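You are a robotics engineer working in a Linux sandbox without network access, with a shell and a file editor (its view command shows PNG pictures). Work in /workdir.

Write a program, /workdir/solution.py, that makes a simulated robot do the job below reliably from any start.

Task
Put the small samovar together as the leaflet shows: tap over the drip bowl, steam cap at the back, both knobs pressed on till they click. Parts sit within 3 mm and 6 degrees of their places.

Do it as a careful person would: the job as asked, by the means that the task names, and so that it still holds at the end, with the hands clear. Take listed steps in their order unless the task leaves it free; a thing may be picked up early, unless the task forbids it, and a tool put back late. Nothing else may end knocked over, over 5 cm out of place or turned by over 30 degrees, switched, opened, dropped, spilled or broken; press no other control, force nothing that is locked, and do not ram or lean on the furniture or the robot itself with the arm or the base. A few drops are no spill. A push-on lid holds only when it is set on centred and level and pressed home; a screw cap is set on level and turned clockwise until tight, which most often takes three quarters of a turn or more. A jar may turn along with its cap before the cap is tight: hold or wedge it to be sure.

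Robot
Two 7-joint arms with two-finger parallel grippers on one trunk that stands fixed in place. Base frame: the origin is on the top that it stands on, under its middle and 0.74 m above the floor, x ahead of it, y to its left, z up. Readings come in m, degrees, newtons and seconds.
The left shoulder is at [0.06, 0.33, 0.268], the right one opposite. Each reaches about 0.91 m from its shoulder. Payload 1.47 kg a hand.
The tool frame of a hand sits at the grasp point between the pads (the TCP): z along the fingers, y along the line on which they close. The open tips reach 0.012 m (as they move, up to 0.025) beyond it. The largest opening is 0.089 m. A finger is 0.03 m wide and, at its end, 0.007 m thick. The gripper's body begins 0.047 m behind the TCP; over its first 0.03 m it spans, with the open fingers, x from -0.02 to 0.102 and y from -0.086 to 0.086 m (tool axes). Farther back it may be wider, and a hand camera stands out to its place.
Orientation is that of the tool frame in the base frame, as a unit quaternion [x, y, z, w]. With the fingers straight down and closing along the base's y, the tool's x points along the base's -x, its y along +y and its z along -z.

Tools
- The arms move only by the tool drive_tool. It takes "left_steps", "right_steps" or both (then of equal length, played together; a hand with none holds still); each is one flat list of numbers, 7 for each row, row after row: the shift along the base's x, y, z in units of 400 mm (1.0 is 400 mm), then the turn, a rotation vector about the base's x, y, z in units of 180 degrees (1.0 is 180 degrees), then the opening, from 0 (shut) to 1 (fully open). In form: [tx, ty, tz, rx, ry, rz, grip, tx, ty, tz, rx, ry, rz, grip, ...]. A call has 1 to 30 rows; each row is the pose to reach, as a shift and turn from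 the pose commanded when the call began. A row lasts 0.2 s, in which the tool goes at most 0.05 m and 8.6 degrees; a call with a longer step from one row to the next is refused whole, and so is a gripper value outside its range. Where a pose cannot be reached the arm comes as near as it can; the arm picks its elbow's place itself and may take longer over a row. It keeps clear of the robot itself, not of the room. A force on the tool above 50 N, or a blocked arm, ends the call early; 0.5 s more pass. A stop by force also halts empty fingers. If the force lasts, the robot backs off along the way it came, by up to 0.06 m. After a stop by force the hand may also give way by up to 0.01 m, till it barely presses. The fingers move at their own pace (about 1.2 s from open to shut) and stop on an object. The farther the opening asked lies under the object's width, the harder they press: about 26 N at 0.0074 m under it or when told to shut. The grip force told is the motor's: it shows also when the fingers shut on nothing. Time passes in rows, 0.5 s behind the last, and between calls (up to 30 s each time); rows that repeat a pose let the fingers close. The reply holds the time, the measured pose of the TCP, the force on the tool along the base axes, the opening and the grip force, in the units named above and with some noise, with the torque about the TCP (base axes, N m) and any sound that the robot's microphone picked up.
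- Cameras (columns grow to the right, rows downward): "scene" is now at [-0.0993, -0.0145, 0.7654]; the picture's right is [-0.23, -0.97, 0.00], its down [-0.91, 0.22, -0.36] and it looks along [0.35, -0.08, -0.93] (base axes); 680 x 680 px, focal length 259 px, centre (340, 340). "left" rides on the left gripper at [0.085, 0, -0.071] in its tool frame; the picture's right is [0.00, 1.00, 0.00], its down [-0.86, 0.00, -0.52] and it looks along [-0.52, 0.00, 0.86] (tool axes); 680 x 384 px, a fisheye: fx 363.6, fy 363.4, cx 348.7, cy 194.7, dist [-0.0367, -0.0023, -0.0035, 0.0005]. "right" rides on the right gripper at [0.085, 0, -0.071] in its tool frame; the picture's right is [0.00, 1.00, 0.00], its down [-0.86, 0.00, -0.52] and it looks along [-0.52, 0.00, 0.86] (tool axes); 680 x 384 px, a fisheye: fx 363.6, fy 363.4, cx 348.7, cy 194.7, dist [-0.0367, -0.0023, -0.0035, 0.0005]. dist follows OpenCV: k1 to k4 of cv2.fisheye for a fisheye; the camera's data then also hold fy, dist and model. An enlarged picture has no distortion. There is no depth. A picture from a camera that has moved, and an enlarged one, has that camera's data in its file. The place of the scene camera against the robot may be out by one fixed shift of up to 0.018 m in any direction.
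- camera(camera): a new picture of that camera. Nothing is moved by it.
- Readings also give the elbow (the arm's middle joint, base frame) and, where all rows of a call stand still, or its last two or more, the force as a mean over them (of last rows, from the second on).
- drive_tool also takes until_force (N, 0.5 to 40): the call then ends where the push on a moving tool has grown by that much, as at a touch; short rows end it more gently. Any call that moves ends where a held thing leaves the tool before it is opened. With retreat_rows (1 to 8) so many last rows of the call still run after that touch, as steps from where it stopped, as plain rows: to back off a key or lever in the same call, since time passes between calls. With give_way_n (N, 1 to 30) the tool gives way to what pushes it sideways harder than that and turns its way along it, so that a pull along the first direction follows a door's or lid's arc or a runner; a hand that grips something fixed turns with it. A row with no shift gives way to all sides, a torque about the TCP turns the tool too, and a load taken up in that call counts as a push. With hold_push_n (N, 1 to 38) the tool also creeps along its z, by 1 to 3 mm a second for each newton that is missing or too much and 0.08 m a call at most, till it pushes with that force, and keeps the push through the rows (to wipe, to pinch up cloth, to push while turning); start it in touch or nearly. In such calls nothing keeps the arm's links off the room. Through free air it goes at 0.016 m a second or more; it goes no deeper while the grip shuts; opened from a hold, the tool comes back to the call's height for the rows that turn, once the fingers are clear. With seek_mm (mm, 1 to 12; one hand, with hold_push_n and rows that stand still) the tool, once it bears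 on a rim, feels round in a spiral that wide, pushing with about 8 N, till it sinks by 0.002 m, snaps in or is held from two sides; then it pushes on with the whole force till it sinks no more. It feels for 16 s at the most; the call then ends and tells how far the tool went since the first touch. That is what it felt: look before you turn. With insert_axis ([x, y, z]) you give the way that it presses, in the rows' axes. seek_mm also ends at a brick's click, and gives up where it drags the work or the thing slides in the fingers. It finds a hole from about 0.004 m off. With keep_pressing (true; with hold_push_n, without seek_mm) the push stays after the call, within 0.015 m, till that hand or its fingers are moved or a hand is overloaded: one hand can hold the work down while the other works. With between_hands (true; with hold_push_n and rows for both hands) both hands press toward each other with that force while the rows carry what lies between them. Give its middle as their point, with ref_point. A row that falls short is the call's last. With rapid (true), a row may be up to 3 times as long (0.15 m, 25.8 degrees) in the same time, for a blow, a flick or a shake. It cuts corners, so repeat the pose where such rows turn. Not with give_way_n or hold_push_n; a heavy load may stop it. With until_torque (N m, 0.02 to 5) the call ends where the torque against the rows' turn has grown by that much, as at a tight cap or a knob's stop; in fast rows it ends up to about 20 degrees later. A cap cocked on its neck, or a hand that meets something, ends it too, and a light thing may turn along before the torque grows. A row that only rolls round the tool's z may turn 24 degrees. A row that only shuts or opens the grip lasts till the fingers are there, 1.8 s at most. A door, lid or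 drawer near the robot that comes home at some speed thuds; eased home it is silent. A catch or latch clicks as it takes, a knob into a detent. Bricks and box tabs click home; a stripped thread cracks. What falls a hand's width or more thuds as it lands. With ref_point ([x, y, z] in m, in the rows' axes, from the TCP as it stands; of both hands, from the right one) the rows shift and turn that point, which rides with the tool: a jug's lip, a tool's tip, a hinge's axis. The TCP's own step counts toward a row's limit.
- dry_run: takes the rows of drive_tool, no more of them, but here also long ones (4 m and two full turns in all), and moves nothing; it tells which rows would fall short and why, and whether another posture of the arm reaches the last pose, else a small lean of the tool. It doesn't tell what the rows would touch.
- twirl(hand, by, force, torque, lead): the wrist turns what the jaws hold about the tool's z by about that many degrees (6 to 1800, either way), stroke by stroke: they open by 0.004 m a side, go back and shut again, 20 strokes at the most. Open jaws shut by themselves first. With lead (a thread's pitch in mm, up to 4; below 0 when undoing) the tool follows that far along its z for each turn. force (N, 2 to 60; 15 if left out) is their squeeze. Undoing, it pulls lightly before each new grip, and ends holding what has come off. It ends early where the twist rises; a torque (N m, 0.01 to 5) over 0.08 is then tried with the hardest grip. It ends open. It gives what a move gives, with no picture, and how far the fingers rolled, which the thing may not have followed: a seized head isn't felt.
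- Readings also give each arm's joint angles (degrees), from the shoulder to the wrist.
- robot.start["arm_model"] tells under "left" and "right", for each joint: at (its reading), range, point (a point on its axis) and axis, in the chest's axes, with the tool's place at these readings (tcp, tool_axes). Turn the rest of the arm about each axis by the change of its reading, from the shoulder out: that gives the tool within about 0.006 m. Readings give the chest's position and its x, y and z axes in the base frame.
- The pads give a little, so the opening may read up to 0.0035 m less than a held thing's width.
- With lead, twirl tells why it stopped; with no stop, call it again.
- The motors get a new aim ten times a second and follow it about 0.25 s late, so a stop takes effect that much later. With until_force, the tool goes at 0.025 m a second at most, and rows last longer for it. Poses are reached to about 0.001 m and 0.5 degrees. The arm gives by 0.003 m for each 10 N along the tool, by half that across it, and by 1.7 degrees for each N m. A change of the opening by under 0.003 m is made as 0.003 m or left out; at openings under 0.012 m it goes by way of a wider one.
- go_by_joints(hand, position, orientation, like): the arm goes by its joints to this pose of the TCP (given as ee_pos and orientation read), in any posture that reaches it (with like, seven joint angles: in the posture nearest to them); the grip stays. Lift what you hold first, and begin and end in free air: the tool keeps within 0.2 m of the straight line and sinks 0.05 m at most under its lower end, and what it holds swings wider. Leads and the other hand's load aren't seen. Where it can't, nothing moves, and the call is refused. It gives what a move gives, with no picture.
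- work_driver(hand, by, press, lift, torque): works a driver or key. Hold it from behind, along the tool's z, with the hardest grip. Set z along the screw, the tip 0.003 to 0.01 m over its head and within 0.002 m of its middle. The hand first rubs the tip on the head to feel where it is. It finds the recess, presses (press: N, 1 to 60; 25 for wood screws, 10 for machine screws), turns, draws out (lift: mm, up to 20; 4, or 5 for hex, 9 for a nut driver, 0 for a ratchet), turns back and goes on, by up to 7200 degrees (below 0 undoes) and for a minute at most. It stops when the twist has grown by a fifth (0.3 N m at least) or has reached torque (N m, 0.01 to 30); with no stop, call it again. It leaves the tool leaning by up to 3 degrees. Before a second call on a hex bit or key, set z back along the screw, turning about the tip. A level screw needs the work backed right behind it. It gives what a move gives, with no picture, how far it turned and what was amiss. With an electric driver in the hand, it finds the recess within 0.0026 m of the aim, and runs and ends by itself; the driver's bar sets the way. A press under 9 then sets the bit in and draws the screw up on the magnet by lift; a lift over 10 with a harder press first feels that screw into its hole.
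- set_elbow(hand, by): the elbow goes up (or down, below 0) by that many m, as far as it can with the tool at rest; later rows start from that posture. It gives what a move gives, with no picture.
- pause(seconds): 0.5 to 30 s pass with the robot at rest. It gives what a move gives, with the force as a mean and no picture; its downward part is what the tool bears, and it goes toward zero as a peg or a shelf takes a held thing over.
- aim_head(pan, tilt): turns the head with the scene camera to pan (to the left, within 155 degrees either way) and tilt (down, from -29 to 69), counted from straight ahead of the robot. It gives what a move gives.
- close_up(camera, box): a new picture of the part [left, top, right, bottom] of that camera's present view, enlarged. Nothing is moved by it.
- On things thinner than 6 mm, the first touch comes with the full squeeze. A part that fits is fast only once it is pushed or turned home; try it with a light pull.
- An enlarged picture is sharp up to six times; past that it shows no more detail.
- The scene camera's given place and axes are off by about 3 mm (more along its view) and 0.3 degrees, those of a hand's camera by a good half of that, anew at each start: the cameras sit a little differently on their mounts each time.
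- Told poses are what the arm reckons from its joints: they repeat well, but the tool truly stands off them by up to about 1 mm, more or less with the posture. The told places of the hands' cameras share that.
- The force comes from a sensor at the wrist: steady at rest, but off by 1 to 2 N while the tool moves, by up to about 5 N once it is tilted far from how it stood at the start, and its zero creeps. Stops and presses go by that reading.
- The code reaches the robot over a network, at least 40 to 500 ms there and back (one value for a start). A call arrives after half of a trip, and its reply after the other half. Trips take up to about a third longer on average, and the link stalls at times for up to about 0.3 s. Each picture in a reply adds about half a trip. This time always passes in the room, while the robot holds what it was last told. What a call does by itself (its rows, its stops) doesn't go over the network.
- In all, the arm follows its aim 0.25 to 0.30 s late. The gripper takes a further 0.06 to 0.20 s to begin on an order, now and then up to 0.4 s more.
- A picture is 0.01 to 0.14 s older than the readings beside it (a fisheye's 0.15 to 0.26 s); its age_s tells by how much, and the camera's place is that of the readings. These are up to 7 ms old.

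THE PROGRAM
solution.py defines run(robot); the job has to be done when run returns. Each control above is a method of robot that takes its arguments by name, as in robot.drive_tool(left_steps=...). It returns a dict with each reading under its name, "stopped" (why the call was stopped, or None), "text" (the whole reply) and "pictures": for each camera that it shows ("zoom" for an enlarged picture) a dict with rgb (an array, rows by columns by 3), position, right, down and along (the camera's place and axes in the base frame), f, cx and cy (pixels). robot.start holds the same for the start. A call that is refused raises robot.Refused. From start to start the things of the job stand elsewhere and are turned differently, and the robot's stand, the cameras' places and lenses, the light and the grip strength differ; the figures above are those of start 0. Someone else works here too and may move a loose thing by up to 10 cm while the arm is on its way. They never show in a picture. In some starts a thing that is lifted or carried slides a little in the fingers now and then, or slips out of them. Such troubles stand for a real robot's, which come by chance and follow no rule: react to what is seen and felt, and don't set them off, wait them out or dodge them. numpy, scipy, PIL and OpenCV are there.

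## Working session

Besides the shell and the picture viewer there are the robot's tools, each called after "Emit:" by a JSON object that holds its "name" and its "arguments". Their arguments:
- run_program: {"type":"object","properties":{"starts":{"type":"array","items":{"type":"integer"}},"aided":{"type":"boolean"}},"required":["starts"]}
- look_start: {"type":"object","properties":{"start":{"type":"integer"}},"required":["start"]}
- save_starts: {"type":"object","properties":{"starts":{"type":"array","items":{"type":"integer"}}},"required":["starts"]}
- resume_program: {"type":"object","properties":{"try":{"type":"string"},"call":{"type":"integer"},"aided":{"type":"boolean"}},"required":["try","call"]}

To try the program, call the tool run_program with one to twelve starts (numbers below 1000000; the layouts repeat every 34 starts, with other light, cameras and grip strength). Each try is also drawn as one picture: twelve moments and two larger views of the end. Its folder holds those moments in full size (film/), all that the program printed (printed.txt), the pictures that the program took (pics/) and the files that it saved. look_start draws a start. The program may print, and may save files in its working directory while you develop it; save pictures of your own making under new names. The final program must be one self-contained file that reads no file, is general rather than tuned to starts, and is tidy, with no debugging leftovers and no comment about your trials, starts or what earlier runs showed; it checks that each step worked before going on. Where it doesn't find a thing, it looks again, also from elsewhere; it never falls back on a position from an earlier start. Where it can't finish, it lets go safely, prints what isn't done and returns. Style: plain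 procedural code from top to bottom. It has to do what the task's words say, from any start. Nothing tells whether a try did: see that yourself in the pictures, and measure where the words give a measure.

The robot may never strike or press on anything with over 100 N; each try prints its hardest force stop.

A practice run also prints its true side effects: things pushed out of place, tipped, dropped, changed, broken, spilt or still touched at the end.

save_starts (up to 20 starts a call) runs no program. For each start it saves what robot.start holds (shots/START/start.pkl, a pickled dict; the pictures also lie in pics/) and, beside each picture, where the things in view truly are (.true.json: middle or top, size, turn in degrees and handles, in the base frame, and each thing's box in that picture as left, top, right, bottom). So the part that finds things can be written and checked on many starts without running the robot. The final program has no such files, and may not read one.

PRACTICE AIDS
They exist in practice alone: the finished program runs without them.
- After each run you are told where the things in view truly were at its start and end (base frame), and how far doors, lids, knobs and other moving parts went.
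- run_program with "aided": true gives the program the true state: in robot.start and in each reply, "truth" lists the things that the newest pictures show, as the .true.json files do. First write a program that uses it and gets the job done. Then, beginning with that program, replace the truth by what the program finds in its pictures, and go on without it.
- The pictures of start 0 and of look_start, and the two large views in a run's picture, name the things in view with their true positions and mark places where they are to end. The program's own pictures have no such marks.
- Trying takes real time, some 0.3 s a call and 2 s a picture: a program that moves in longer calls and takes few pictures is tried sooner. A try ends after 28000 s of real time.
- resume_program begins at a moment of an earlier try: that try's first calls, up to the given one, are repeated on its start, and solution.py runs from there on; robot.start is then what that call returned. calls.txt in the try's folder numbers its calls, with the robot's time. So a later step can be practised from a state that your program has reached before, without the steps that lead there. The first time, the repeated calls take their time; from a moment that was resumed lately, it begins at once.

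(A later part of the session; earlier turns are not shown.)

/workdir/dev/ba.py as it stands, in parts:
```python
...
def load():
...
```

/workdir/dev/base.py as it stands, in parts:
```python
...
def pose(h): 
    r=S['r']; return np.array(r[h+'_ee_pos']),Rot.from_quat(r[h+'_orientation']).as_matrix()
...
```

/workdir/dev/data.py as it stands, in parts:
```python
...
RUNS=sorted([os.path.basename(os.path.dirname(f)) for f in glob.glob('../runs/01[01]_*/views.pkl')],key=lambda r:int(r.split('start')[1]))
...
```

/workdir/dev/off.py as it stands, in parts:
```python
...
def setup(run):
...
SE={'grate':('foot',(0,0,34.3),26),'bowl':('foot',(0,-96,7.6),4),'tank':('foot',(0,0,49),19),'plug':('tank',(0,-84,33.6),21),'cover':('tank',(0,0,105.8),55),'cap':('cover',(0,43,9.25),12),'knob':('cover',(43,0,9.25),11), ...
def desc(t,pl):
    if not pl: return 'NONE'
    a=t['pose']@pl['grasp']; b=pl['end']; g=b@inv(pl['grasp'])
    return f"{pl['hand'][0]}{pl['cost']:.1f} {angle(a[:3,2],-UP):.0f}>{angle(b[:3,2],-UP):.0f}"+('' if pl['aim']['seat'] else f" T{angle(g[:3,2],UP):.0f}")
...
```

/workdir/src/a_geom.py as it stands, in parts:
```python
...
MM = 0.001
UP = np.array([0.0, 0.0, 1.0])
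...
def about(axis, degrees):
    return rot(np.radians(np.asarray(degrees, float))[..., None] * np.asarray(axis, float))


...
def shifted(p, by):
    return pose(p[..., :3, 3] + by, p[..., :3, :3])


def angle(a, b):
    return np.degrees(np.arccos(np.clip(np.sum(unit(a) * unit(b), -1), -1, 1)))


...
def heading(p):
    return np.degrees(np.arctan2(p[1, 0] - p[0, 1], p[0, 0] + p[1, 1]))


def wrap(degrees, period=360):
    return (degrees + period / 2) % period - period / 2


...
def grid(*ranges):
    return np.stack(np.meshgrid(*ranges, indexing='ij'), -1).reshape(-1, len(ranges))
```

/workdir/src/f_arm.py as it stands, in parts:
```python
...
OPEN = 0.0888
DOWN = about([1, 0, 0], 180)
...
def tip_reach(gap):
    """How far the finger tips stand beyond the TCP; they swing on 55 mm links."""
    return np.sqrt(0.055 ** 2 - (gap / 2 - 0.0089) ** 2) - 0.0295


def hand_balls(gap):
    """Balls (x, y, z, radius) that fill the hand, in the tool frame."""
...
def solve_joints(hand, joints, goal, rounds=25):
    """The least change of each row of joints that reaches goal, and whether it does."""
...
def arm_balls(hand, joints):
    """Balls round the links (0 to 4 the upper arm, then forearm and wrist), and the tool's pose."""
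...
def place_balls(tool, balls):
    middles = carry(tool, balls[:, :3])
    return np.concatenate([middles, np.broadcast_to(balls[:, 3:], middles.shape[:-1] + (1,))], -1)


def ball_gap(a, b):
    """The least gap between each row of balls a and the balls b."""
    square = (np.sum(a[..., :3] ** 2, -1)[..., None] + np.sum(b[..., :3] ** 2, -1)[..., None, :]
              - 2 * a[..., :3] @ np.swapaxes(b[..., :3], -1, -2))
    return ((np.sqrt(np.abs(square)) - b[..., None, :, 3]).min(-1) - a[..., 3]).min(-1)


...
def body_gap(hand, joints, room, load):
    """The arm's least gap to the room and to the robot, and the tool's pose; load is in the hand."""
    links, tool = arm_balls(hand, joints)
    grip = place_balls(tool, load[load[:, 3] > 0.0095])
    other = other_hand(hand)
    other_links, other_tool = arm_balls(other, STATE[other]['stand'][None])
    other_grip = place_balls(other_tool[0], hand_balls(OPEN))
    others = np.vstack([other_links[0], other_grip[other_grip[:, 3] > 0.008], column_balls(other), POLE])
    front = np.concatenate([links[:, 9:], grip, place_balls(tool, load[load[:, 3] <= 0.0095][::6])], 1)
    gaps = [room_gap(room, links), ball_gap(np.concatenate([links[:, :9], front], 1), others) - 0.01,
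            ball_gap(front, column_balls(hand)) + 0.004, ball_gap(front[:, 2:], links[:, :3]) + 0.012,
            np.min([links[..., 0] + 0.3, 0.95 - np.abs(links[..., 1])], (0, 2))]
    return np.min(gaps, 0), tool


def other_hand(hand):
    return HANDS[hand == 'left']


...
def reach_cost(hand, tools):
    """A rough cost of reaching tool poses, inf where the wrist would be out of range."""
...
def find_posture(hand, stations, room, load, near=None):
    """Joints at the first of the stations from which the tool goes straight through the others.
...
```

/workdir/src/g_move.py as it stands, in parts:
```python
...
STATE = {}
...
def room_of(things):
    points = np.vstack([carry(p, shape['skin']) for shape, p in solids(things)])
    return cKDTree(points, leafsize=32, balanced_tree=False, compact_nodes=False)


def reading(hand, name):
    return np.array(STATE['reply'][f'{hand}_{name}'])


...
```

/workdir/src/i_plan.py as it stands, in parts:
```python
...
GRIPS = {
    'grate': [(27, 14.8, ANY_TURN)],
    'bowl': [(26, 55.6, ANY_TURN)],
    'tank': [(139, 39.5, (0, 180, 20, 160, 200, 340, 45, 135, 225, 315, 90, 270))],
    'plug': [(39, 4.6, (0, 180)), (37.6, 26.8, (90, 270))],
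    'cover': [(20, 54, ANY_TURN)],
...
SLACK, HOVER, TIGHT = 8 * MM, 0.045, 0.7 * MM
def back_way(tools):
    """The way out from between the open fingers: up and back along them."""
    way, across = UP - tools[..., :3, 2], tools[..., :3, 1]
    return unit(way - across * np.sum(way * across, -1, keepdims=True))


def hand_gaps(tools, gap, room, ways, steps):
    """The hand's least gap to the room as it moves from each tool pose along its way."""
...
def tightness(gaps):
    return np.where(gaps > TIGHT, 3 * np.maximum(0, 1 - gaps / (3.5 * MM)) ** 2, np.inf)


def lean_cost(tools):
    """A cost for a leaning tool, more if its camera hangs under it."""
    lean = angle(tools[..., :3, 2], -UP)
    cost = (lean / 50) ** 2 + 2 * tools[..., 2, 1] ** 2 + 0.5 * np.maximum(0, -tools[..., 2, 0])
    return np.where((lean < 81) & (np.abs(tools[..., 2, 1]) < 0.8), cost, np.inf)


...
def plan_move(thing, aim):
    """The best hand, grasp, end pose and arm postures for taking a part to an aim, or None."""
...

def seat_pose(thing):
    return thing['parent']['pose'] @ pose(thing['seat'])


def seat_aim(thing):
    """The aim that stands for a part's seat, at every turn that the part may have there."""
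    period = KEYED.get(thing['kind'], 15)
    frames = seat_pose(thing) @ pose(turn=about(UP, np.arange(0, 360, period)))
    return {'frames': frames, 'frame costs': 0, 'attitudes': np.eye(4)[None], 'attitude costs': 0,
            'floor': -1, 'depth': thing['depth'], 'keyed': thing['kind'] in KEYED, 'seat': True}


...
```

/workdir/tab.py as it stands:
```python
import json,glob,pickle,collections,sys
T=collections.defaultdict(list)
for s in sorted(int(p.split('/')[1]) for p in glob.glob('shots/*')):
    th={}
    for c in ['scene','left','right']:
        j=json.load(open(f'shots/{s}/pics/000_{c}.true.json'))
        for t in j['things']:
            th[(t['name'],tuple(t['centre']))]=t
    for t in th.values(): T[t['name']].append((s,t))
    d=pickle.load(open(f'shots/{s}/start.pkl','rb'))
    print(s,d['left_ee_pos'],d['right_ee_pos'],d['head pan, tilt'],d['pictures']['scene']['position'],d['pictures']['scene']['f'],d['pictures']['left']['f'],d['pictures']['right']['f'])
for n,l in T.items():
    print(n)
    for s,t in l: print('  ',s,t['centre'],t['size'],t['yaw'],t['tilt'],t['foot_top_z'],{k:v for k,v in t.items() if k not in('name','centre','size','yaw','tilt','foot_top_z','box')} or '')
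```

Emit:
{"name": "resume_program", "arguments": {"try": "013_start2", "call": 295}}

```text
start 2: the program ran to its end; ended at 624 s after 55 calls; force stops 0; side effects: none; picture: runs/019_start2/film.png
truly, at the start (base frame, m): samovar foot middle [0.388, -0.168, 0.03], turned -177.0 degrees; samovar tank middle [0.382, 0.233, 0.089], turned 86.0 degrees; drip bowl middle [0.229, 0.204, 0.024], turned -125.0 degrees; fire grate middle [0.225, -0.024, 0.026], turned -143.0 degrees; tap plug middle [0.505, -0.642, 0.036], turned 101.0 degrees; samovar cover middle [0.419, -0.396, 0.022], turned 80.0 degrees; steam cap middle [0.228, -0.541, 0.021], turned -62.0 degrees; samovar crown middle [0.394, -0.521, 0.029], turned 48.0 degrees; flue damper middle [0.224, -0.614, 0.029], turned -57.0 degrees; cover knob middle [0.29, -0.455, 0.018], turned 79.0 degrees; cover knob middle [0.289, -0.527, 0.018], turned 55.0 degrees; samovar leaflet middle [0.628, -0.215, 0.133], turned -90.0 degrees; samovar tank board middle [0.34, 0.111, 0.011], turned -83.0 degrees; samovar parts board middle [0.361, -0.537, 0.015], turned -92.0 degrees
truly, at the end (base frame, m): samovar foot middle [0.388, -0.169, 0.03], turned -177.0 degrees; samovar tank middle [0.389, -0.174, 0.128], turned -178.0 degrees; drip bowl middle [0.384, -0.101, 0.022], turned 29.0 degrees; tap plug middle [0.388, -0.12, 0.122], turned 1.0 degrees; samovar cover middle [0.419, -0.396, 0.022], turned 80.0 degrees; samovar crown middle [0.394, -0.521, 0.029], turned 48.0 degrees; cover knob middle [0.29, -0.455, 0.018], turned 79.0 degrees; cover knob middle [0.289, -0.527, 0.018], turned 55.0 degrees; samovar leaflet middle [0.628, -0.215, 0.133], turned -90.0 degrees;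 samovar tank board middle [0.34, 0.111, 0.011], turned -83.0 degrees
-30 [0.3, 0.3, 2.7]  157.0:-0.1 156.2:0.6 155.2:2.7
-15 [-0.3, -1.5, 2.0]  156.3:0.1 155.7:2.0
15 [0.1, -1.3, 1.7]  156.9:0.9 156.1:1.7
30 [0.0, -1.3, 1.9]  157.0:0.0 156.5:1.9
0 6.5 [ 0.2  0.  -5.9] [-0.4 -1.   2.2] []
2 6.5 [-0.1 -0.5 -5.7] [ 0.  -0.7  2.2] []
4 6.5 [-0.1  0.2 -6.3] [-0.4 -0.6  2. ] []
6 6.5 [ 0.  -0.1 -6. ] [-0.2 -0.4  2.3] []
8 6.5 [ 0.  -0.3 -6.2] [-0.4  0.1  2.2] []
10 6.5 [ 0.1 -0.4 -6.5] [ 0.  -0.9  1.5] []
10 8.0 [ 0.4 -0.1 -7.5] [0.  0.8 2.5] []
10 9.5 [ 0.2 -0.2 -8.7] [0.  1.3 3.1] []
10 11.0 [ 0.1  0.1 -9.4] [-0.1  2.1  3.5] []
10 12.5 [  0.    0.7 -11. ] [-0.2  2.6  3.9] []
10 14.0 [  0.    1.2 -12.6] [-0.3  2.6  3.6] []
10 15.5 [ -0.3   1.1 -14.7] [0.  2.6 3.4] []
10 17.0 [ -0.8   0.7 -15.5] [-0.3  2.8  3.4] []
10 18.5 [ -0.1   1.1 -17. ] [-0.3  3.1  3.6] []
10 20.0 [  0.2   1.4 -17.6] [-1.5  3.7  5.7] []
10 21.5 [ -0.3   1.7 -18.4] [-1.7  4.4  6.5] []
10 23.0 [  0.6   2.3 -18.9] [-0.7  4.6  7.3] []
10 24.5 [  0.8   2.6 -19.2] [-0.5  4.4  9. ] []
10 26.0 [  1.1   2.9 -19.3] [-0.9  5.  11.1] []
10 27.5 [  1.1   3.9 -20. ] [-1.3  5.4 13.6] []
10 29.0 [  1.2   4.  -20.1] [-1.6  5.8 14.4] []
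10 30.5 [  1.3   4.4 -20.5] [-2.2  6.9 17.4] []
10 32.0 [  1.4   5.4 -21.2] [-2.4  7.4 18.6] []
10 33.5 [  1.3   5.4 -21.3] [-2.5  8.4 19.7] []
10 35.0 [  1.5   6.4 -22.2] [-2.5  9.5 21.3] []
```

```bash
cd /workdir/runs/019_start2 && python -c "
import cv2,numpy as np
ims=[cv2.resize(cv2.imread(f'peek{k}.jpg'),(400,400)) for k in ('0_6.5','4_6.5','10_6.5','10_14.0','10_20.0','10_26.0')]
cv2.imwrite('/tmp/a.png',np.vstack([np.hstack(ims[:3]),np.hstack(ims[3:])]))"; cd ..; python -c "
import pickle,cv2,numpy as np
ims=[]
for k in range(3):
    d=pickle.load(open(f'005_start16/tap_plug_{k}.pkl','rb')); 
    if 'rgb' not in d: print(d.keys())
    ims.append(cv2.resize(d['rgb'][:,:,::-1],(533,533)))
cv2.imwrite('/tmp/b.png',np.hstack(ims))"
```

```text
dict_keys(['pic', 'truth', 'tcp', 'hand'])Traceback (most recent call last):
  File "<string>", line 7, in <module>
    ims.append(cv2.resize(d['rgb'][:,:,::-1],(533,533)))
                          ~^^^^^^^
KeyError: 'rgb'
```

View /tmp/a.png

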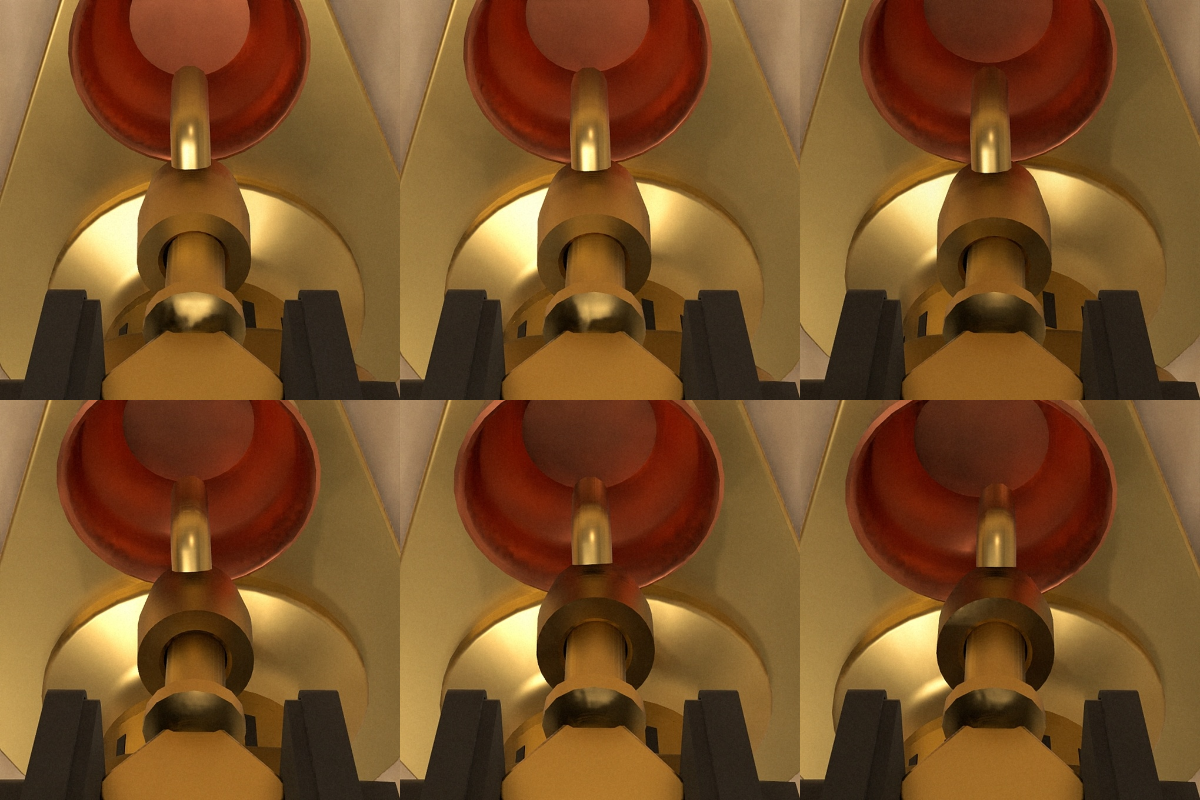

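View /tmp/b.png

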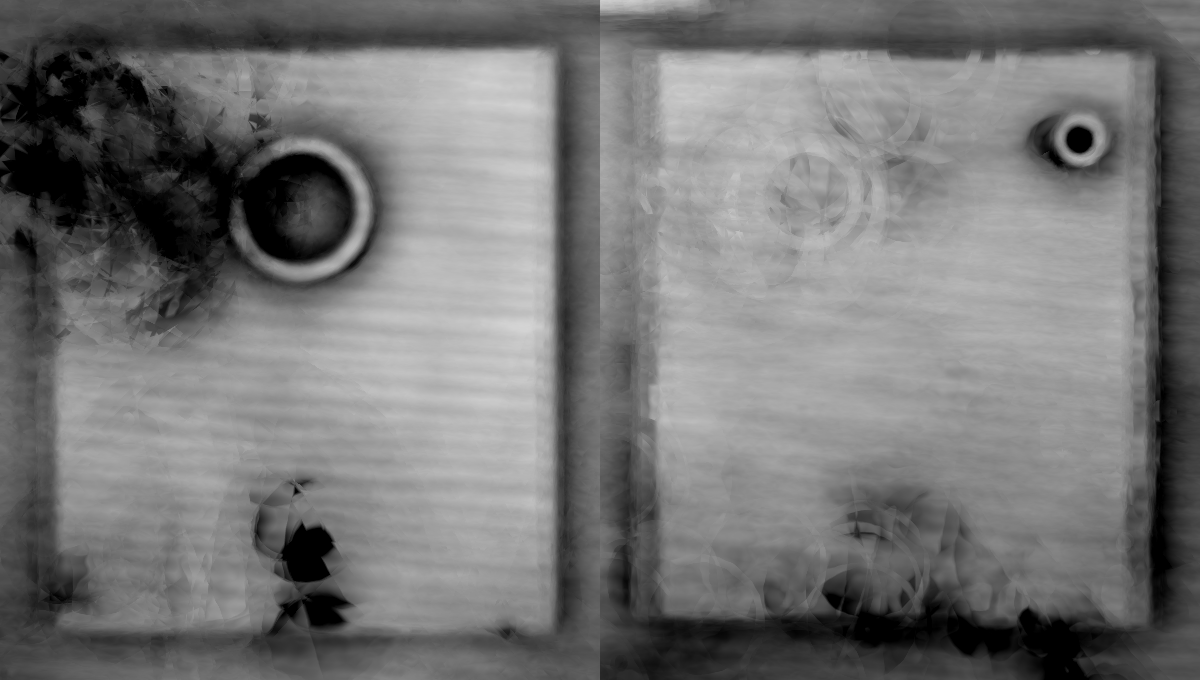

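```bash
cd /workdir
cat dev/off.py; cat dev/data.py | head -40; ls shots; python tab.py 2>&1 | head -30 | cut -c1-220
```

```text
from data import *
R=pickle.load(open('/workdir/dev/refs.pkl','rb'))
class Fake:
    class Refused(Exception): pass
def setup(run):
    r=Fake(); n=int(run.split('start')[1]); r.start=pickle.load(open(f'/workdir/shots/{n}/start.pkl','rb')); begin(r); STATE['reply']=dict(r.start)
    if not os.path.exists('/workdir/dev/truths.pkl'): pickle.dump({k:load(k)[2] for k in RUNS},open('/workdir/dev/truths.pkl','wb'))
    T=pickle.load(open('/workdir/dev/truths.pkl','rb'))[run]
    things=[dict(kind=o['kind'],pose=o['pose'].copy(),placed=False) for o in R[run]]
    for t in T:
        k=t['name'].replace('samovar ','')
        if k in('leaflet','tank board','parts board'): things.append(dict(kind=k,pose=pose([*t['centre'][:2],0],about(UP,t['yaw'])),placed=False))
    STATE['things']=things; room=room_of(things)
    for h,side in(('right',-1),('left',1)):
        j=find_posture(h,[pose([0.12,0.66*side,.36],about(UP,80*side)@DOWN)],room,hand_balls(OPEN))[0]; STATE[h]['stand']=j; STATE['reply'][h+'_joint angles']=j
    return things
SE={'grate':('foot',(0,0,34.3),26),'bowl':('foot',(0,-96,7.6),4),'tank':('foot',(0,0,49),19),'plug':('tank',(0,-84,33.6),21),'cover':('tank',(0,0,105.8),55),'cap':('cover',(0,43,9.25),12),'knob':('cover',(43,0,9.25),11),'crown':('cover',(0,0,28.3),26),'damper':('tank',(0,0,152),8)}
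def desc(t,pl):
    if not pl: return 'NONE'
    a=t['pose']@pl['grasp']; b=pl['end']; g=b@inv(pl['grasp'])
    return f"{pl['hand'][0]}{pl['cost']:.1f} {angle(a[:3,2],-UP):.0f}>{angle(b[:3,2],-UP):.0f}"+('' if pl['aim']['seat'] else f" T{angle(g[:3,2],UP):.0f}")
if __name__=='__main__':
  for run in RUNS[int(sys.argv[1])::2]:
    things=setup(run); line=run[4:]; k=1; t00=time.time()
    get=lambda kind:[t for t in things if t['kind']==kind and not(kind=='knob' and t['placed'])][0]
    for kind in('grate','bowl','tank','plug','cover','cap','knob','knob','crown','damper'):
        t=get(kind); par,at,depth=SE[kind]; at=np.array(at)*MM
        if kind=='knob': at=at*[k,1,1]; k=-k
        t.update(parent=get(par),seat=at,depth=depth*MM); t['set down']=0; line+=f" |{kind[:3]}({angle(t['pose'][:3,2],UP):.0f})"
        for i in range(4):
            pl=choose_plan(t); line+=' '+desc(t,pl)
            if not pl or pl['aim']['seat']: break
            g=pl['end']@inv(pl['grasp']); ax=g[:3,2]; t['set down']+=1
            turn=np.eye(3) if ax[2]>.3 else swing(UP,unit(ax*[1,1,0])-.05*UP)
            t['pose']=resting(SHAPES[kind],g[:3,3],turn[None])[0]; t['pose'][2,3]+=floor_levels(g[None,:3,3])[0]
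        t['pose']=seat_pose(t); t['placed']=True
    print(line,f't{time.time()-t00:.0f}',flush=True)
from lib import *
from t1 import tp
import glob
RUNS=sorted([os.path.basename(os.path.dirname(f)) for f in glob.glob('../runs/01[01]_*/views.pkl')],key=lambda r:int(r.split('start')[1]))
def thaw(d):
    v=dict(d); v['image']=cv2.GaussianBlur(d['rgb'].astype(np.float32),(0,0),0.9); v['hides']=fingers(d['tool'],d['width']); return v
def load(run):
    D,T=pickle.load(open(f'../runs/{run}/views.pkl','rb'))
    return [thaw(d) for d in D if d['tag']=='survey'],[thaw(d) for d in D if d['tag'] not in('survey','finger')],T
def refs(run):
    S,C,T=load(run); out=[]
    for t in T:
        kind=KIND.get(t['name'])
        if not kind: continue
        vs=[v for v in C if v['tag']==kind and norm(v['target']-t['centre'])<0.01]; s=SHAPES[kind]
        mid=np.array([0,-{'tank':.025,'foot':.0295}.get(kind,0),t['size'][2]/2])
        if t['tilt']==0: cands=[tp(t,kind)]
        else: cands=[pose(t['centre'],about(UP,a)@about([0,1,0],t['tilt'])@about(UP,b))@pose(-mid) for a in range(0,360,20) for b in {'plug':[0,90],'tank':range(0,360,20),'cover':[t['yaw']-a]}.get(kind,[0])]
        if not vs: out.append(dict(kind=kind,pose=cands[0],t=t,q=0)); continue
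        res=[]
        for p in cands:
            m,q=fit([(s,p)],vs,0.003,[0.001]*3+([.3,.3,1] if t['tilt']==0 else [6,6,6]),rounds=3 if len(cands)<100 else 1,starts=4); res.append((q,m@p))
        q,p=max(res,key=lambda r:r[0]); m,q=fit([(s,p)],vs,0.002,[.001]*3+[2]*3); out.append(dict(kind=kind,pose=m@p,t=t,q=q))
    return out
if __name__=='__main__':
    R={}
    for run in RUNS:
        R[run]=refs(run); print(run,' '.join(f"{o['kind']}:{o['q']:.2f}"+(f"({o['t']['tilt']}/{angle(o['pose'][:3,2],UP):.0f})" if o['t']['tilt'] else '') for o in R[run]),flush=True)
    pickle.dump(R,open('refs.pkl','wb'))
0
1
10
11
12
13
14
15
16
17
18
19
2
3
4
5
6
7
8
9
0 [0.4627, -0.0136, 0.3545] [0.0681, -0.7303, 0.3564] [-13.4, 68.8] [-0.0993 -0.0145  0.7654] 259.0 363.6 363.6
1 [0.4557, -0.0808, 0.2852] [0.0684, -0.7305, 0.357] [-18.6, 60.0] [-0.0882 -0.0241  0.776 ] 284.7 363.6 363.6
2 [0.4904, -0.0835, 0.2518] [0.0684, -0.7301, 0.2768] [-14.2, 59.4] [-0.0858 -0.0187  0.7768] 254.0 363.6 363.6
3 [0.4615, -0.0377, 0.2269] [0.068, -0.7307, 0.3383] [-16.1, 62.8] [-0.0913 -0.0197  0.7723] 299.8 363.6 363.6
4 [0.3892, -0.0403, 0.2828] [0.0681, -0.7299, 0.3166] [-17.6, 63.9] [-0.0933 -0.0211  0.771 ] 268.0 363.6 363.6
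5 [0.4627, -0.0088, 0.327] [0.3984, -0.3778, 0.2869] [5.8, 59.9] [-0.0846  0.0076  0.7761] 280.8 363.6 363.6
6 [0.4608, -0.0428, 0.227] [0.0679, -0.7305, 0.3156] [-23.0, 65.8] [-0.0983 -0.0262  0.7688] 271.1 363.6 363.6
7 [0.4566, -0.077, 0.2592] [0.0682, -0.7301, 0.3451] [-13.3, 59.0] [-0.0851 -0.0178  0.7773] 289.9 363.6 363.6
8 [0.4589, -0.0622, 0.2272] [0.0679, -0.7303, 0.3571] [-16.2, 59.7] [-0.087  -0.0212  0.7763] 329.3 363.6 363.6
9 [0.3842, -0.0745, 0.3197] [0.0681, -0.7302, 0.3232] [-13.5, 61.3] [-0.0883 -0.0172  0.7742] 351.3 363.6 363.6
10 [0.3803, 0.0916, 0.3378] [0.3837, -0.2579, 0.2856] [13.6, 59.3] [-0.0855  0.0181  0.7769] 328.7 363.6 363.6
11 [0.4507, 0.1048, 0.2498] [0.3812, -0.2617, 0.2994] [11.4, 57.5] [-0.0824  0.0157  0.7794] 268.6 363.6 363.6
12 [0.4565, -0.077, 0.2511] [0.0685, -0.7298, 0.3536] [-17.8, 60.5] [-0.0886 -0.0229  0.7753] 326.3 363.6 363.6
13 [0.4618, -0.0319, 0.3056] [0.0683, -0.7305, 0.3393] [-19.0, 63.1] [-0.0927 -0.0231  0.772 ] 294.6 363.6 363.6
14 [0.3612, 0.1513, 0.3143] [0.4375, -0.2407, 0.3136] [17.8, 60.2] [-0.0882  0.0231  0.7757] 348.8 363.6 363.6
15 [0.4461, 0.1207, 0.2882] [0.4221, -0.284, 0.275] [9.2, 65.6] [-0.0934  0.0108  0.7689] 350.7 363.6 363.6
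16 [0.5276, 0.0234, 0.3012] [0.3729, -0.2736, 0.2994] [4.6, 61.7] [-0.0871  0.0058  0.7738] 319.4 363.6 363.6
17 [0.4616, -0.0229, 0.2936] [0.0683, -0.7306, 0.3224] [-17.0, 68.3] [-0.0996 -0.0184  0.7659] 259.6 363.6 363.6
18 [0.463, -0.0119, 0.2656] [0.0681, -0.7303, 0.3353] [-19.5, 50.8] [-0.0774 -0.0291  0.7891] 257.2 363.6 363.6
19 [0.3834, -0.0773, 0.3563] [0.0679, -0.7301, 0.3377] [-17.7, 65.3] [-0.0954 -0.0207  0.7693] 285.3 363.6 363.6
samovar foot
   0 [0.243, -0.113, 0.03] [0.143, 0.202, 0.06] 106.0 0 [0.0, 0.06] 
   1 [0.322, -0.208, 0.03] [0.143, 0.202, 0.06] 132.0 0 [0.0, 0.06] 
   2 [0.388, -0.168, 0.03] [0.143, 0.202, 0.06] -177.0 0 [0.0, 0.06] 
   3 [0.338, -0.234, 0.03] [0.143, 0.202, 0.06] -71.0 0 [0.0, 0.06] 
   4 [0.263, -0.208, 0.03] [0.143, 0.202, 0.06] 19.0 0 [0.0, 0.06] 
   5 [0.25, 0.029, 0.03] [0.143, 0.202, 0.06] 111.0 0 [0.0, 0.06] 
   6 [0.377, -0.232, 0.03] [0.143, 0.202, 0.06] 73.0 0 [0.0, 0.06] 
   7 [0.427, -0.255, 0.03] [0.143, 0.202, 0.06] 2.0 0 [0.0, 0.06] 
   8 [0.239, -0.205, 0.03] [0.143, 0.202, 0.06] -1.0 0 [0.0, 0.06] 
```

```bash
cd /workdir && python tab.py 2>&1 | grep -A20 "^samovar foot\|^tap plug\|^samovar leaflet" | awk '{print $1,$2,$3,$4,$8,$9}' | pr -3 -t -w 160
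```

```text
samovar foot					     tap plug						  samovar leaflet
0 [0.243, -0.113, 0.03] 106.0 0			     0 [0.352, -0.614, 0.027] 50.0 0			  0 [0.581, -0.151, 0.133] -89.0 0
1 [0.322, -0.208, 0.03] 132.0 0			     1 [0.312, -0.61, 0.036] 69.0 0			  1 [0.629, -0.255, 0.133] -90.0 0
2 [0.388, -0.168, 0.03] -177.0 0		     2 [0.505, -0.642, 0.036] 101.0 0			  2 [0.628, -0.215, 0.133] -90.0 0
3 [0.338, -0.234, 0.03] -71.0 0			     3 [0.256, -0.527, 0.036] 87.0 0			  3 [0.628, -0.215, 0.133] -90.0 0
4 [0.263, -0.208, 0.03] 19.0 0			     4 [0.381, -0.388, 0.027] 23.0 0			  4 [0.529, -0.227, 0.133] -89.0 0
5 [0.25, 0.029, 0.03] 111.0 0			     5 [0.466, -0.357, 0.027] 25.0 0			  5 [0.584, 0.068, 0.133] -90.0 0
6 [0.377, -0.232, 0.03] 73.0 0			     6 [0.264, -0.569, 0.036] -154.0 0			  6 [0.628, -0.215, 0.133] -90.0 0
7 [0.427, -0.255, 0.03] 2.0 0			     7 [0.466, -0.567, 0.036] -84.0 0			  7 [0.632, -0.238, 0.133] -90.0 0
8 [0.239, -0.205, 0.03] -1.0 0			     8 [0.237, -0.575, 0.036] -150.0 0			  8 [0.528, -0.225, 0.133] -91.0 0
9 [0.239, -0.202, 0.03] -9.0 0			     9 [0.257, -0.556, 0.036] -70.0 0			  9 [0.578, -0.165, 0.133] -90.0 0
10 [0.219, 0.132, 0.03] -27.0 0			     10 [0.211, -0.29, 0.036] -143.0 0			  10 [0.578, 0.135, 0.133] -90.0 0
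11 [0.268, 0.117, 0.03] -66.0 0			     11 [0.486, -0.33, 0.027] 60.0 0			  11 [0.608, 0.045, 0.133] -90.0 0
12 [0.377, -0.225, 0.03] -10.0 0		     12 [0.419, -0.613, 0.036] -86.0 0			  12 [0.628, -0.215, 0.133] -90.0 0
13 [0.355, -0.207, 0.03] 73.0 0			     13 [0.323, -0.665, 0.027] -10.0 0			  13 [0.631, -0.194, 0.133] -92.0 0
14 [0.311, 0.175, 0.03] 164.0 0			     14 [0.255, -0.295, 0.036] -113.0 0			  14 [0.576, 0.144, 0.133] -89.0 0
15 [0.382, 0.057, 0.03] -32.0 0			     15 [0.295, -0.263, 0.036] 69.0 0			  15 [0.622, 0.066, 0.133] -89.0 0
16 [0.235, 0.05, 0.03] 3.0 0			     16 [0.375, -0.336, 0.036] -139.0 0			  16 [0.578, 0.035, 0.133] -90.0 0
17 [0.239, -0.168, 0.03] 8.0 0			     17 [0.466, -0.517, 0.007] 68.0 100			  17 [0.528, -0.215, 0.133] -90.0 0
18 [0.385, -0.179, 0.03] 159.0 0		     18 [0.424, -0.362, 0.007] 152.0 100		  18 [0.634, -0.255, 0.133] -91.0 0
19 [0.218, -0.176, 0.03] 105.0 0		     19 [0.292, -0.603, 0.036] 92.0 0			  19 [0.524, -0.176, 0.133] -90.0 0
--						     --
```

```bash
cd /workdir && cat dev/lib.py && python - <<'EOF'
import re
s=open('src/f_arm.py').read()
s=s.replace("other_grip = place_balls(other_tool[0], hand_balls(OPEN))","other_grip = place_balls(other_tool[0], hand_balls(STATE[other]['grip'] * OPEN or STATE[other]['held']['width']))") if False else s
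open('src/f_arm.py','w').write(s)
EOF
grep -n "stand'\]" src/*.py
```

```text
import glob as _g,pickle,json,time,sys,os
for _f in sorted(_g.glob('/workdir/src/*.py')): exec(compile(open(_f).read(),_f,'exec'))
np.set_printoptions(precision=4,suppress=True,linewidth=200)
KIND={'samovar foot':'foot','samovar tank':'tank','drip bowl':'bowl','fire grate':'grate','tap plug':'plug','samovar cover':'cover','steam cap':'cap','samovar crown':'crown','flue damper':'damper','cover knob':'knob'}
def draw(view,things,im=None,colour=(0,255,0),gamma=0.7,scale=1):
    if im is None:
        im=(255*(view['rgb'][:,:,::-1]/255.)**gamma).astype(np.uint8); im=cv2.resize(im,None,fx=scale,fy=scale,interpolation=cv2.INTER_AREA if scale<1 else cv2.INTER_CUBIC)
    eye=view['camera'][:3,3]
    for k,(s,p) in enumerate(things):
        P=carry(p,outline(s,spot(inv(p),eye))[0]); P=P[~hidden(P,eye,view['hides']+things[:k]+things[k+1:])]
        for u in (project(view,P)+0.5)*scale-0.5:
            x,y=int(round(u[0])),int(round(u[1]))
            if 0<=x<im.shape[1] and 0<=y<im.shape[0]: im[y,x:x+2]=colour
    return im
def tile(ims,n,out='/tmp/a.png',size=None):
    if size: ims=[cv2.resize(i,None,fx=size/max(i.shape[:2]),fy=size/max(i.shape[:2]),interpolation=cv2.INTER_AREA) for i in ims]
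    h=max(i.shape[0] for i in ims); w=max(i.shape[1] for i in ims)
    ims=[np.pad(i,((0,h-i.shape[0]),(0,w-i.shape[1]),(0,0))) for i in ims]
    while len(ims)%n: ims.append(ims[0]*0)
    cv2.imwrite(out,np.vstack([np.hstack(ims[i:i+n]) for i in range(0,len(ims),n)]))
def label(im,t): cv2.putText(im,t,(3,14),0,0.45,(255,0,255),1); return im
def log(*a): pass
def show(*a): pass
src/f_arm.py:119:    other_links, other_tool = arm_balls(other, STATE[other]['stand'][None])
src/h_look.py:109:    STATE['active'], STATE[hand]['stand'] = None, joints_now(hand)
```

```bash
cd /workdir && python - <<'EOF'
s=open('src/f_arm.py').read()
s=s.replace("other_grip = place_balls(other_tool[0], hand_balls(OPEN))","other_grip = place_balls(other_tool[0], hand_balls(reading(other, 'width')))")
open('src/f_arm.py','w').write(s)
s=open('src/i_plan.py').read()
s=s.replace('''def seat_pose(thing):''','''def plan_steady(tank, plan):
    """A grasp on the tank's flue for the free hand, clear of the arm that carries out the plan."""
    busy, hand, width = plan['hand'], other_hand(plan['hand']), GRIPS['tank'][0][1] * MM
    height, turn, pitch = grid((150, 140), range(0, 360, 15), range(-75, 76, 15)).T
    tools = tank['pose'] @ pose(height[:, None] * MM * UP, about(UP, turn) @ about([0, 1, 0], pitch) @ DOWN)
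    tools = tools @ pose((6.5 * MM - tip_reach(width)) * UP)
    room, load, stand = room_of(STATE['things']), hand_balls(width + SLACK), STATE[busy]['stand']
    over = plan['joints'][1]
    down = solve_joints(busy, over[None], plan['end'])[0][0]
    near = np.vstack([arm_balls(busy, np.array([over, down]))[0].reshape(-1, 4),
                      place_balls(plan['end'], hand_balls(plan['width'] + SLACK))])
    apart = ball_gap(place_balls(tools, np.vstack([load[::3], [0, 0, -0.27, 0.055]])), near)
    costs = tightness(hand_gaps(tools, width + SLACK, room, back_way(tools), (0, 0.008, 0.02, HOVER)))
    costs += reach_cost(hand, tools) + 0.5 * lean_cost(tools) + 40 * np.maximum(0, 0.06 - apart)
    costs[apart < 0.02] = np.inf
    found = []
    for i in np.argsort(costs)[:min(60, np.isfinite(costs).sum())]:
        STATE[busy]['stand'] = down
        stations = [shifted(tools[i], HOVER * back_way(tools[i])), tools[i]]
        posture = find_posture(hand, stations, room, load, stand=[over, down]) if False else find_posture(hand, stations, room, load)
        if posture:
            mine, STATE[hand]['stand'] = STATE[hand]['stand'], solve_joints(hand, posture[0][None], tools[i])[0][0]
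            gap = body_gap(busy, over[None], room, hand_balls(plan['width']))[0][0]
            STATE[hand]['stand'] = mine
            if gap > 0.008:
                found.append(dict(hand=hand, tool=tools[i], joints=posture[0], width=width,
                                  cost=costs[i] + posture[1] + 30 * max(0, 0.03 - gap), apart=apart[i]))
        if len(found) > 4:
            break
    STATE[busy]['stand'] = stand
    return min(found, key=lambda f: f['cost']) if found else None


def seat_pose(thing):''')
open('src/i_plan.py','w').write(s)
EOF
cat > dev/off2.py <<'EOF'
from off import *
for run in RUNS[int(sys.argv[1])::2]:
  line=run[4:]
  for dyaw in (0,90,180,270):
    things=setup(run); get=lambda kind:[t for t in things if t['kind']==kind][0]
    get('foot')['pose']=get('foot')['pose']@pose(turn=about(UP,dyaw))
    for kind in('grate','bowl','tank','plug'):
        t=get(kind); par,at,depth=SE[kind]; t.update(parent=get(par),seat=np.array(at)*MM,depth=depth*MM); t['set down']=0
        if kind!='plug': t['pose']=seat_pose(t); t['placed']=True
    STATE['reply']['left_width']=STATE['reply']['right_width']=.03
    pl=plan_move(t,seat_aim(t)); t0=time.time(); st=pl and plan_steady(get('tank'),pl)
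    line+=f" | tap{wrap(heading(get('tank')['pose'])-90):.0f} {desc(t,pl)} "+(f"c{st['cost']:.1f} a{st['apart']*1000:.0f} l{angle(st['tool'][:3,2],-UP):.0f}" if st else 'NO')+f" t{time.time()-t0:.0f}"
  print(line,flush=True)
EOF
cd dev; export OMP_NUM_THREADS=1 OPENBLAS_NUM_THREADS=1; (timeout 560 python off2.py 0 > /tmp/o0 2>&1 & timeout 560 python off2.py 1 > /tmp/o1 2>&1; wait); cat /tmp/o0 /tmp/o1
```

```text
start0 | tap16 r0.8 0>0 c2.2 a32 l30 t0 | tap106 r0.8 0>0 c3.1 a34 l30 t1 | tap-164 r1.7 0>0 c1.1 a48 l30 t0 | tap-74 r1.3 0>0 c1.4 a48 l30 t0
start2 | tap93 r0.9 0>0 NO t0 | tap-177 r0.8 0>0 c2.0 a33 l30 t0 | tap-87 r0.6 0>0 c0.8 a43 l15 t0 | tap3 r0.8 0>0 c1.5 a42 l45 t0
start4 | tap-71 r1.1 0>0 c1.3 a41 l15 t0 | tap19 r0.9 0>0 c2.0 a41 l45 t0 | tap109 r0.8 0>0 c3.8 a29 l45 t1 | tap-161 r2.1 7>7 c2.1 a36 l30 t0
start7 | tap-88 r0.7 0>1 c0.9 a48 l30 t0 | tap2 r0.6 0>1 c1.5 a42 l46 t0 | tap92 r0.6 0>1 NO t0 | tap-178 r0.8 0>1 c2.3 a32 l45 t0
start9 | tap-99 r1.7 7>8 c1.7 a36 l30 t0 | tap-9 r0.8 1>0 c1.7 a35 l30 t0 | tap81 r0.8 1>0 NO t0 | tap171 r1.7 1>0 c1.5 a37 l30 t0
start12 | tap-100 r0.8 0>0 c0.9 a43 l15 t0 | tap-10 r0.6 0>0 c1.2 a49 l45 t0 | tap80 r0.6 0>0 c3.7 a21 l60 t0 | tap170 r0.7 0>0 c2.3 a32 l45 t0
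start17 | tap-82 r13.2 33>67 c0.1 a95 l0 t0 | tap8 NONE NO t0 | tap98 r13.5 33>68 c0.5 a85 l30 t0 | tap-172 r13.9 25>75 c0.0 a89 l0 t0
start1 | tap43 r0.9 0>0 c2.7 a30 l45 t0 | tap133 r1.0 0>0 c3.2 a32 l30 t1 | tap-137 r1.8 0>0 c1.0 a48 l30 t0 | tap-47 r0.7 0>0 c1.2 a48 l30 t0
start3 | tap-161 r1.4 7>7 c2.4 a28 l45 t0 | tap-71 r0.9 0>0 c1.2 a41 l15 t0 | tap19 r0.9 0>0 c1.9 a36 l45 t0 | tap109 r0.9 0>0 NO t0
start6 | tap-17 r0.7 0>0 c1.3 a49 l45 t0 | tap73 r0.9 0>0 NO t0 | tap163 r1.0 0>0 c2.5 a32 l45 t0 | tap-107 r0.8 0>0 c0.9 a48 l30 t0
start8 | tap-91 r1.7 0>0 c1.3 a48 l30 t0 | tap-1 r0.7 0>0 c2.1 a32 l30 t0 | tap89 r0.8 0>0 NO t1 | tap179 r2.1 0>0 c1.3 a43 l30 t0
start10 | tap-117 l1.4 1>0 c3.1 a41 l30 t1 | tap-27 l1.4 8>8 c4.1 a28 l60 t1 | tap63 l1.9 1>0 c1.2 a43 l15 t0 | tap153 l2.7 8>7 c2.1 a36 l30 t0
start13 | tap-17 r0.9 0>0 c1.3 a49 l45 t0 | tap73 r0.8 0>0 c3.7 a22 l60 t0 | tap163 r1.1 0>0 c2.3 a32 l45 t0 | tap-107 r0.9 0>0 c0.9 a43 l15 t0
start18 | tap69 NONE NO t0 | tap159 NONE NO t0 | tap-111 NONE NO t0 | tap-21 NONE NO t0
```

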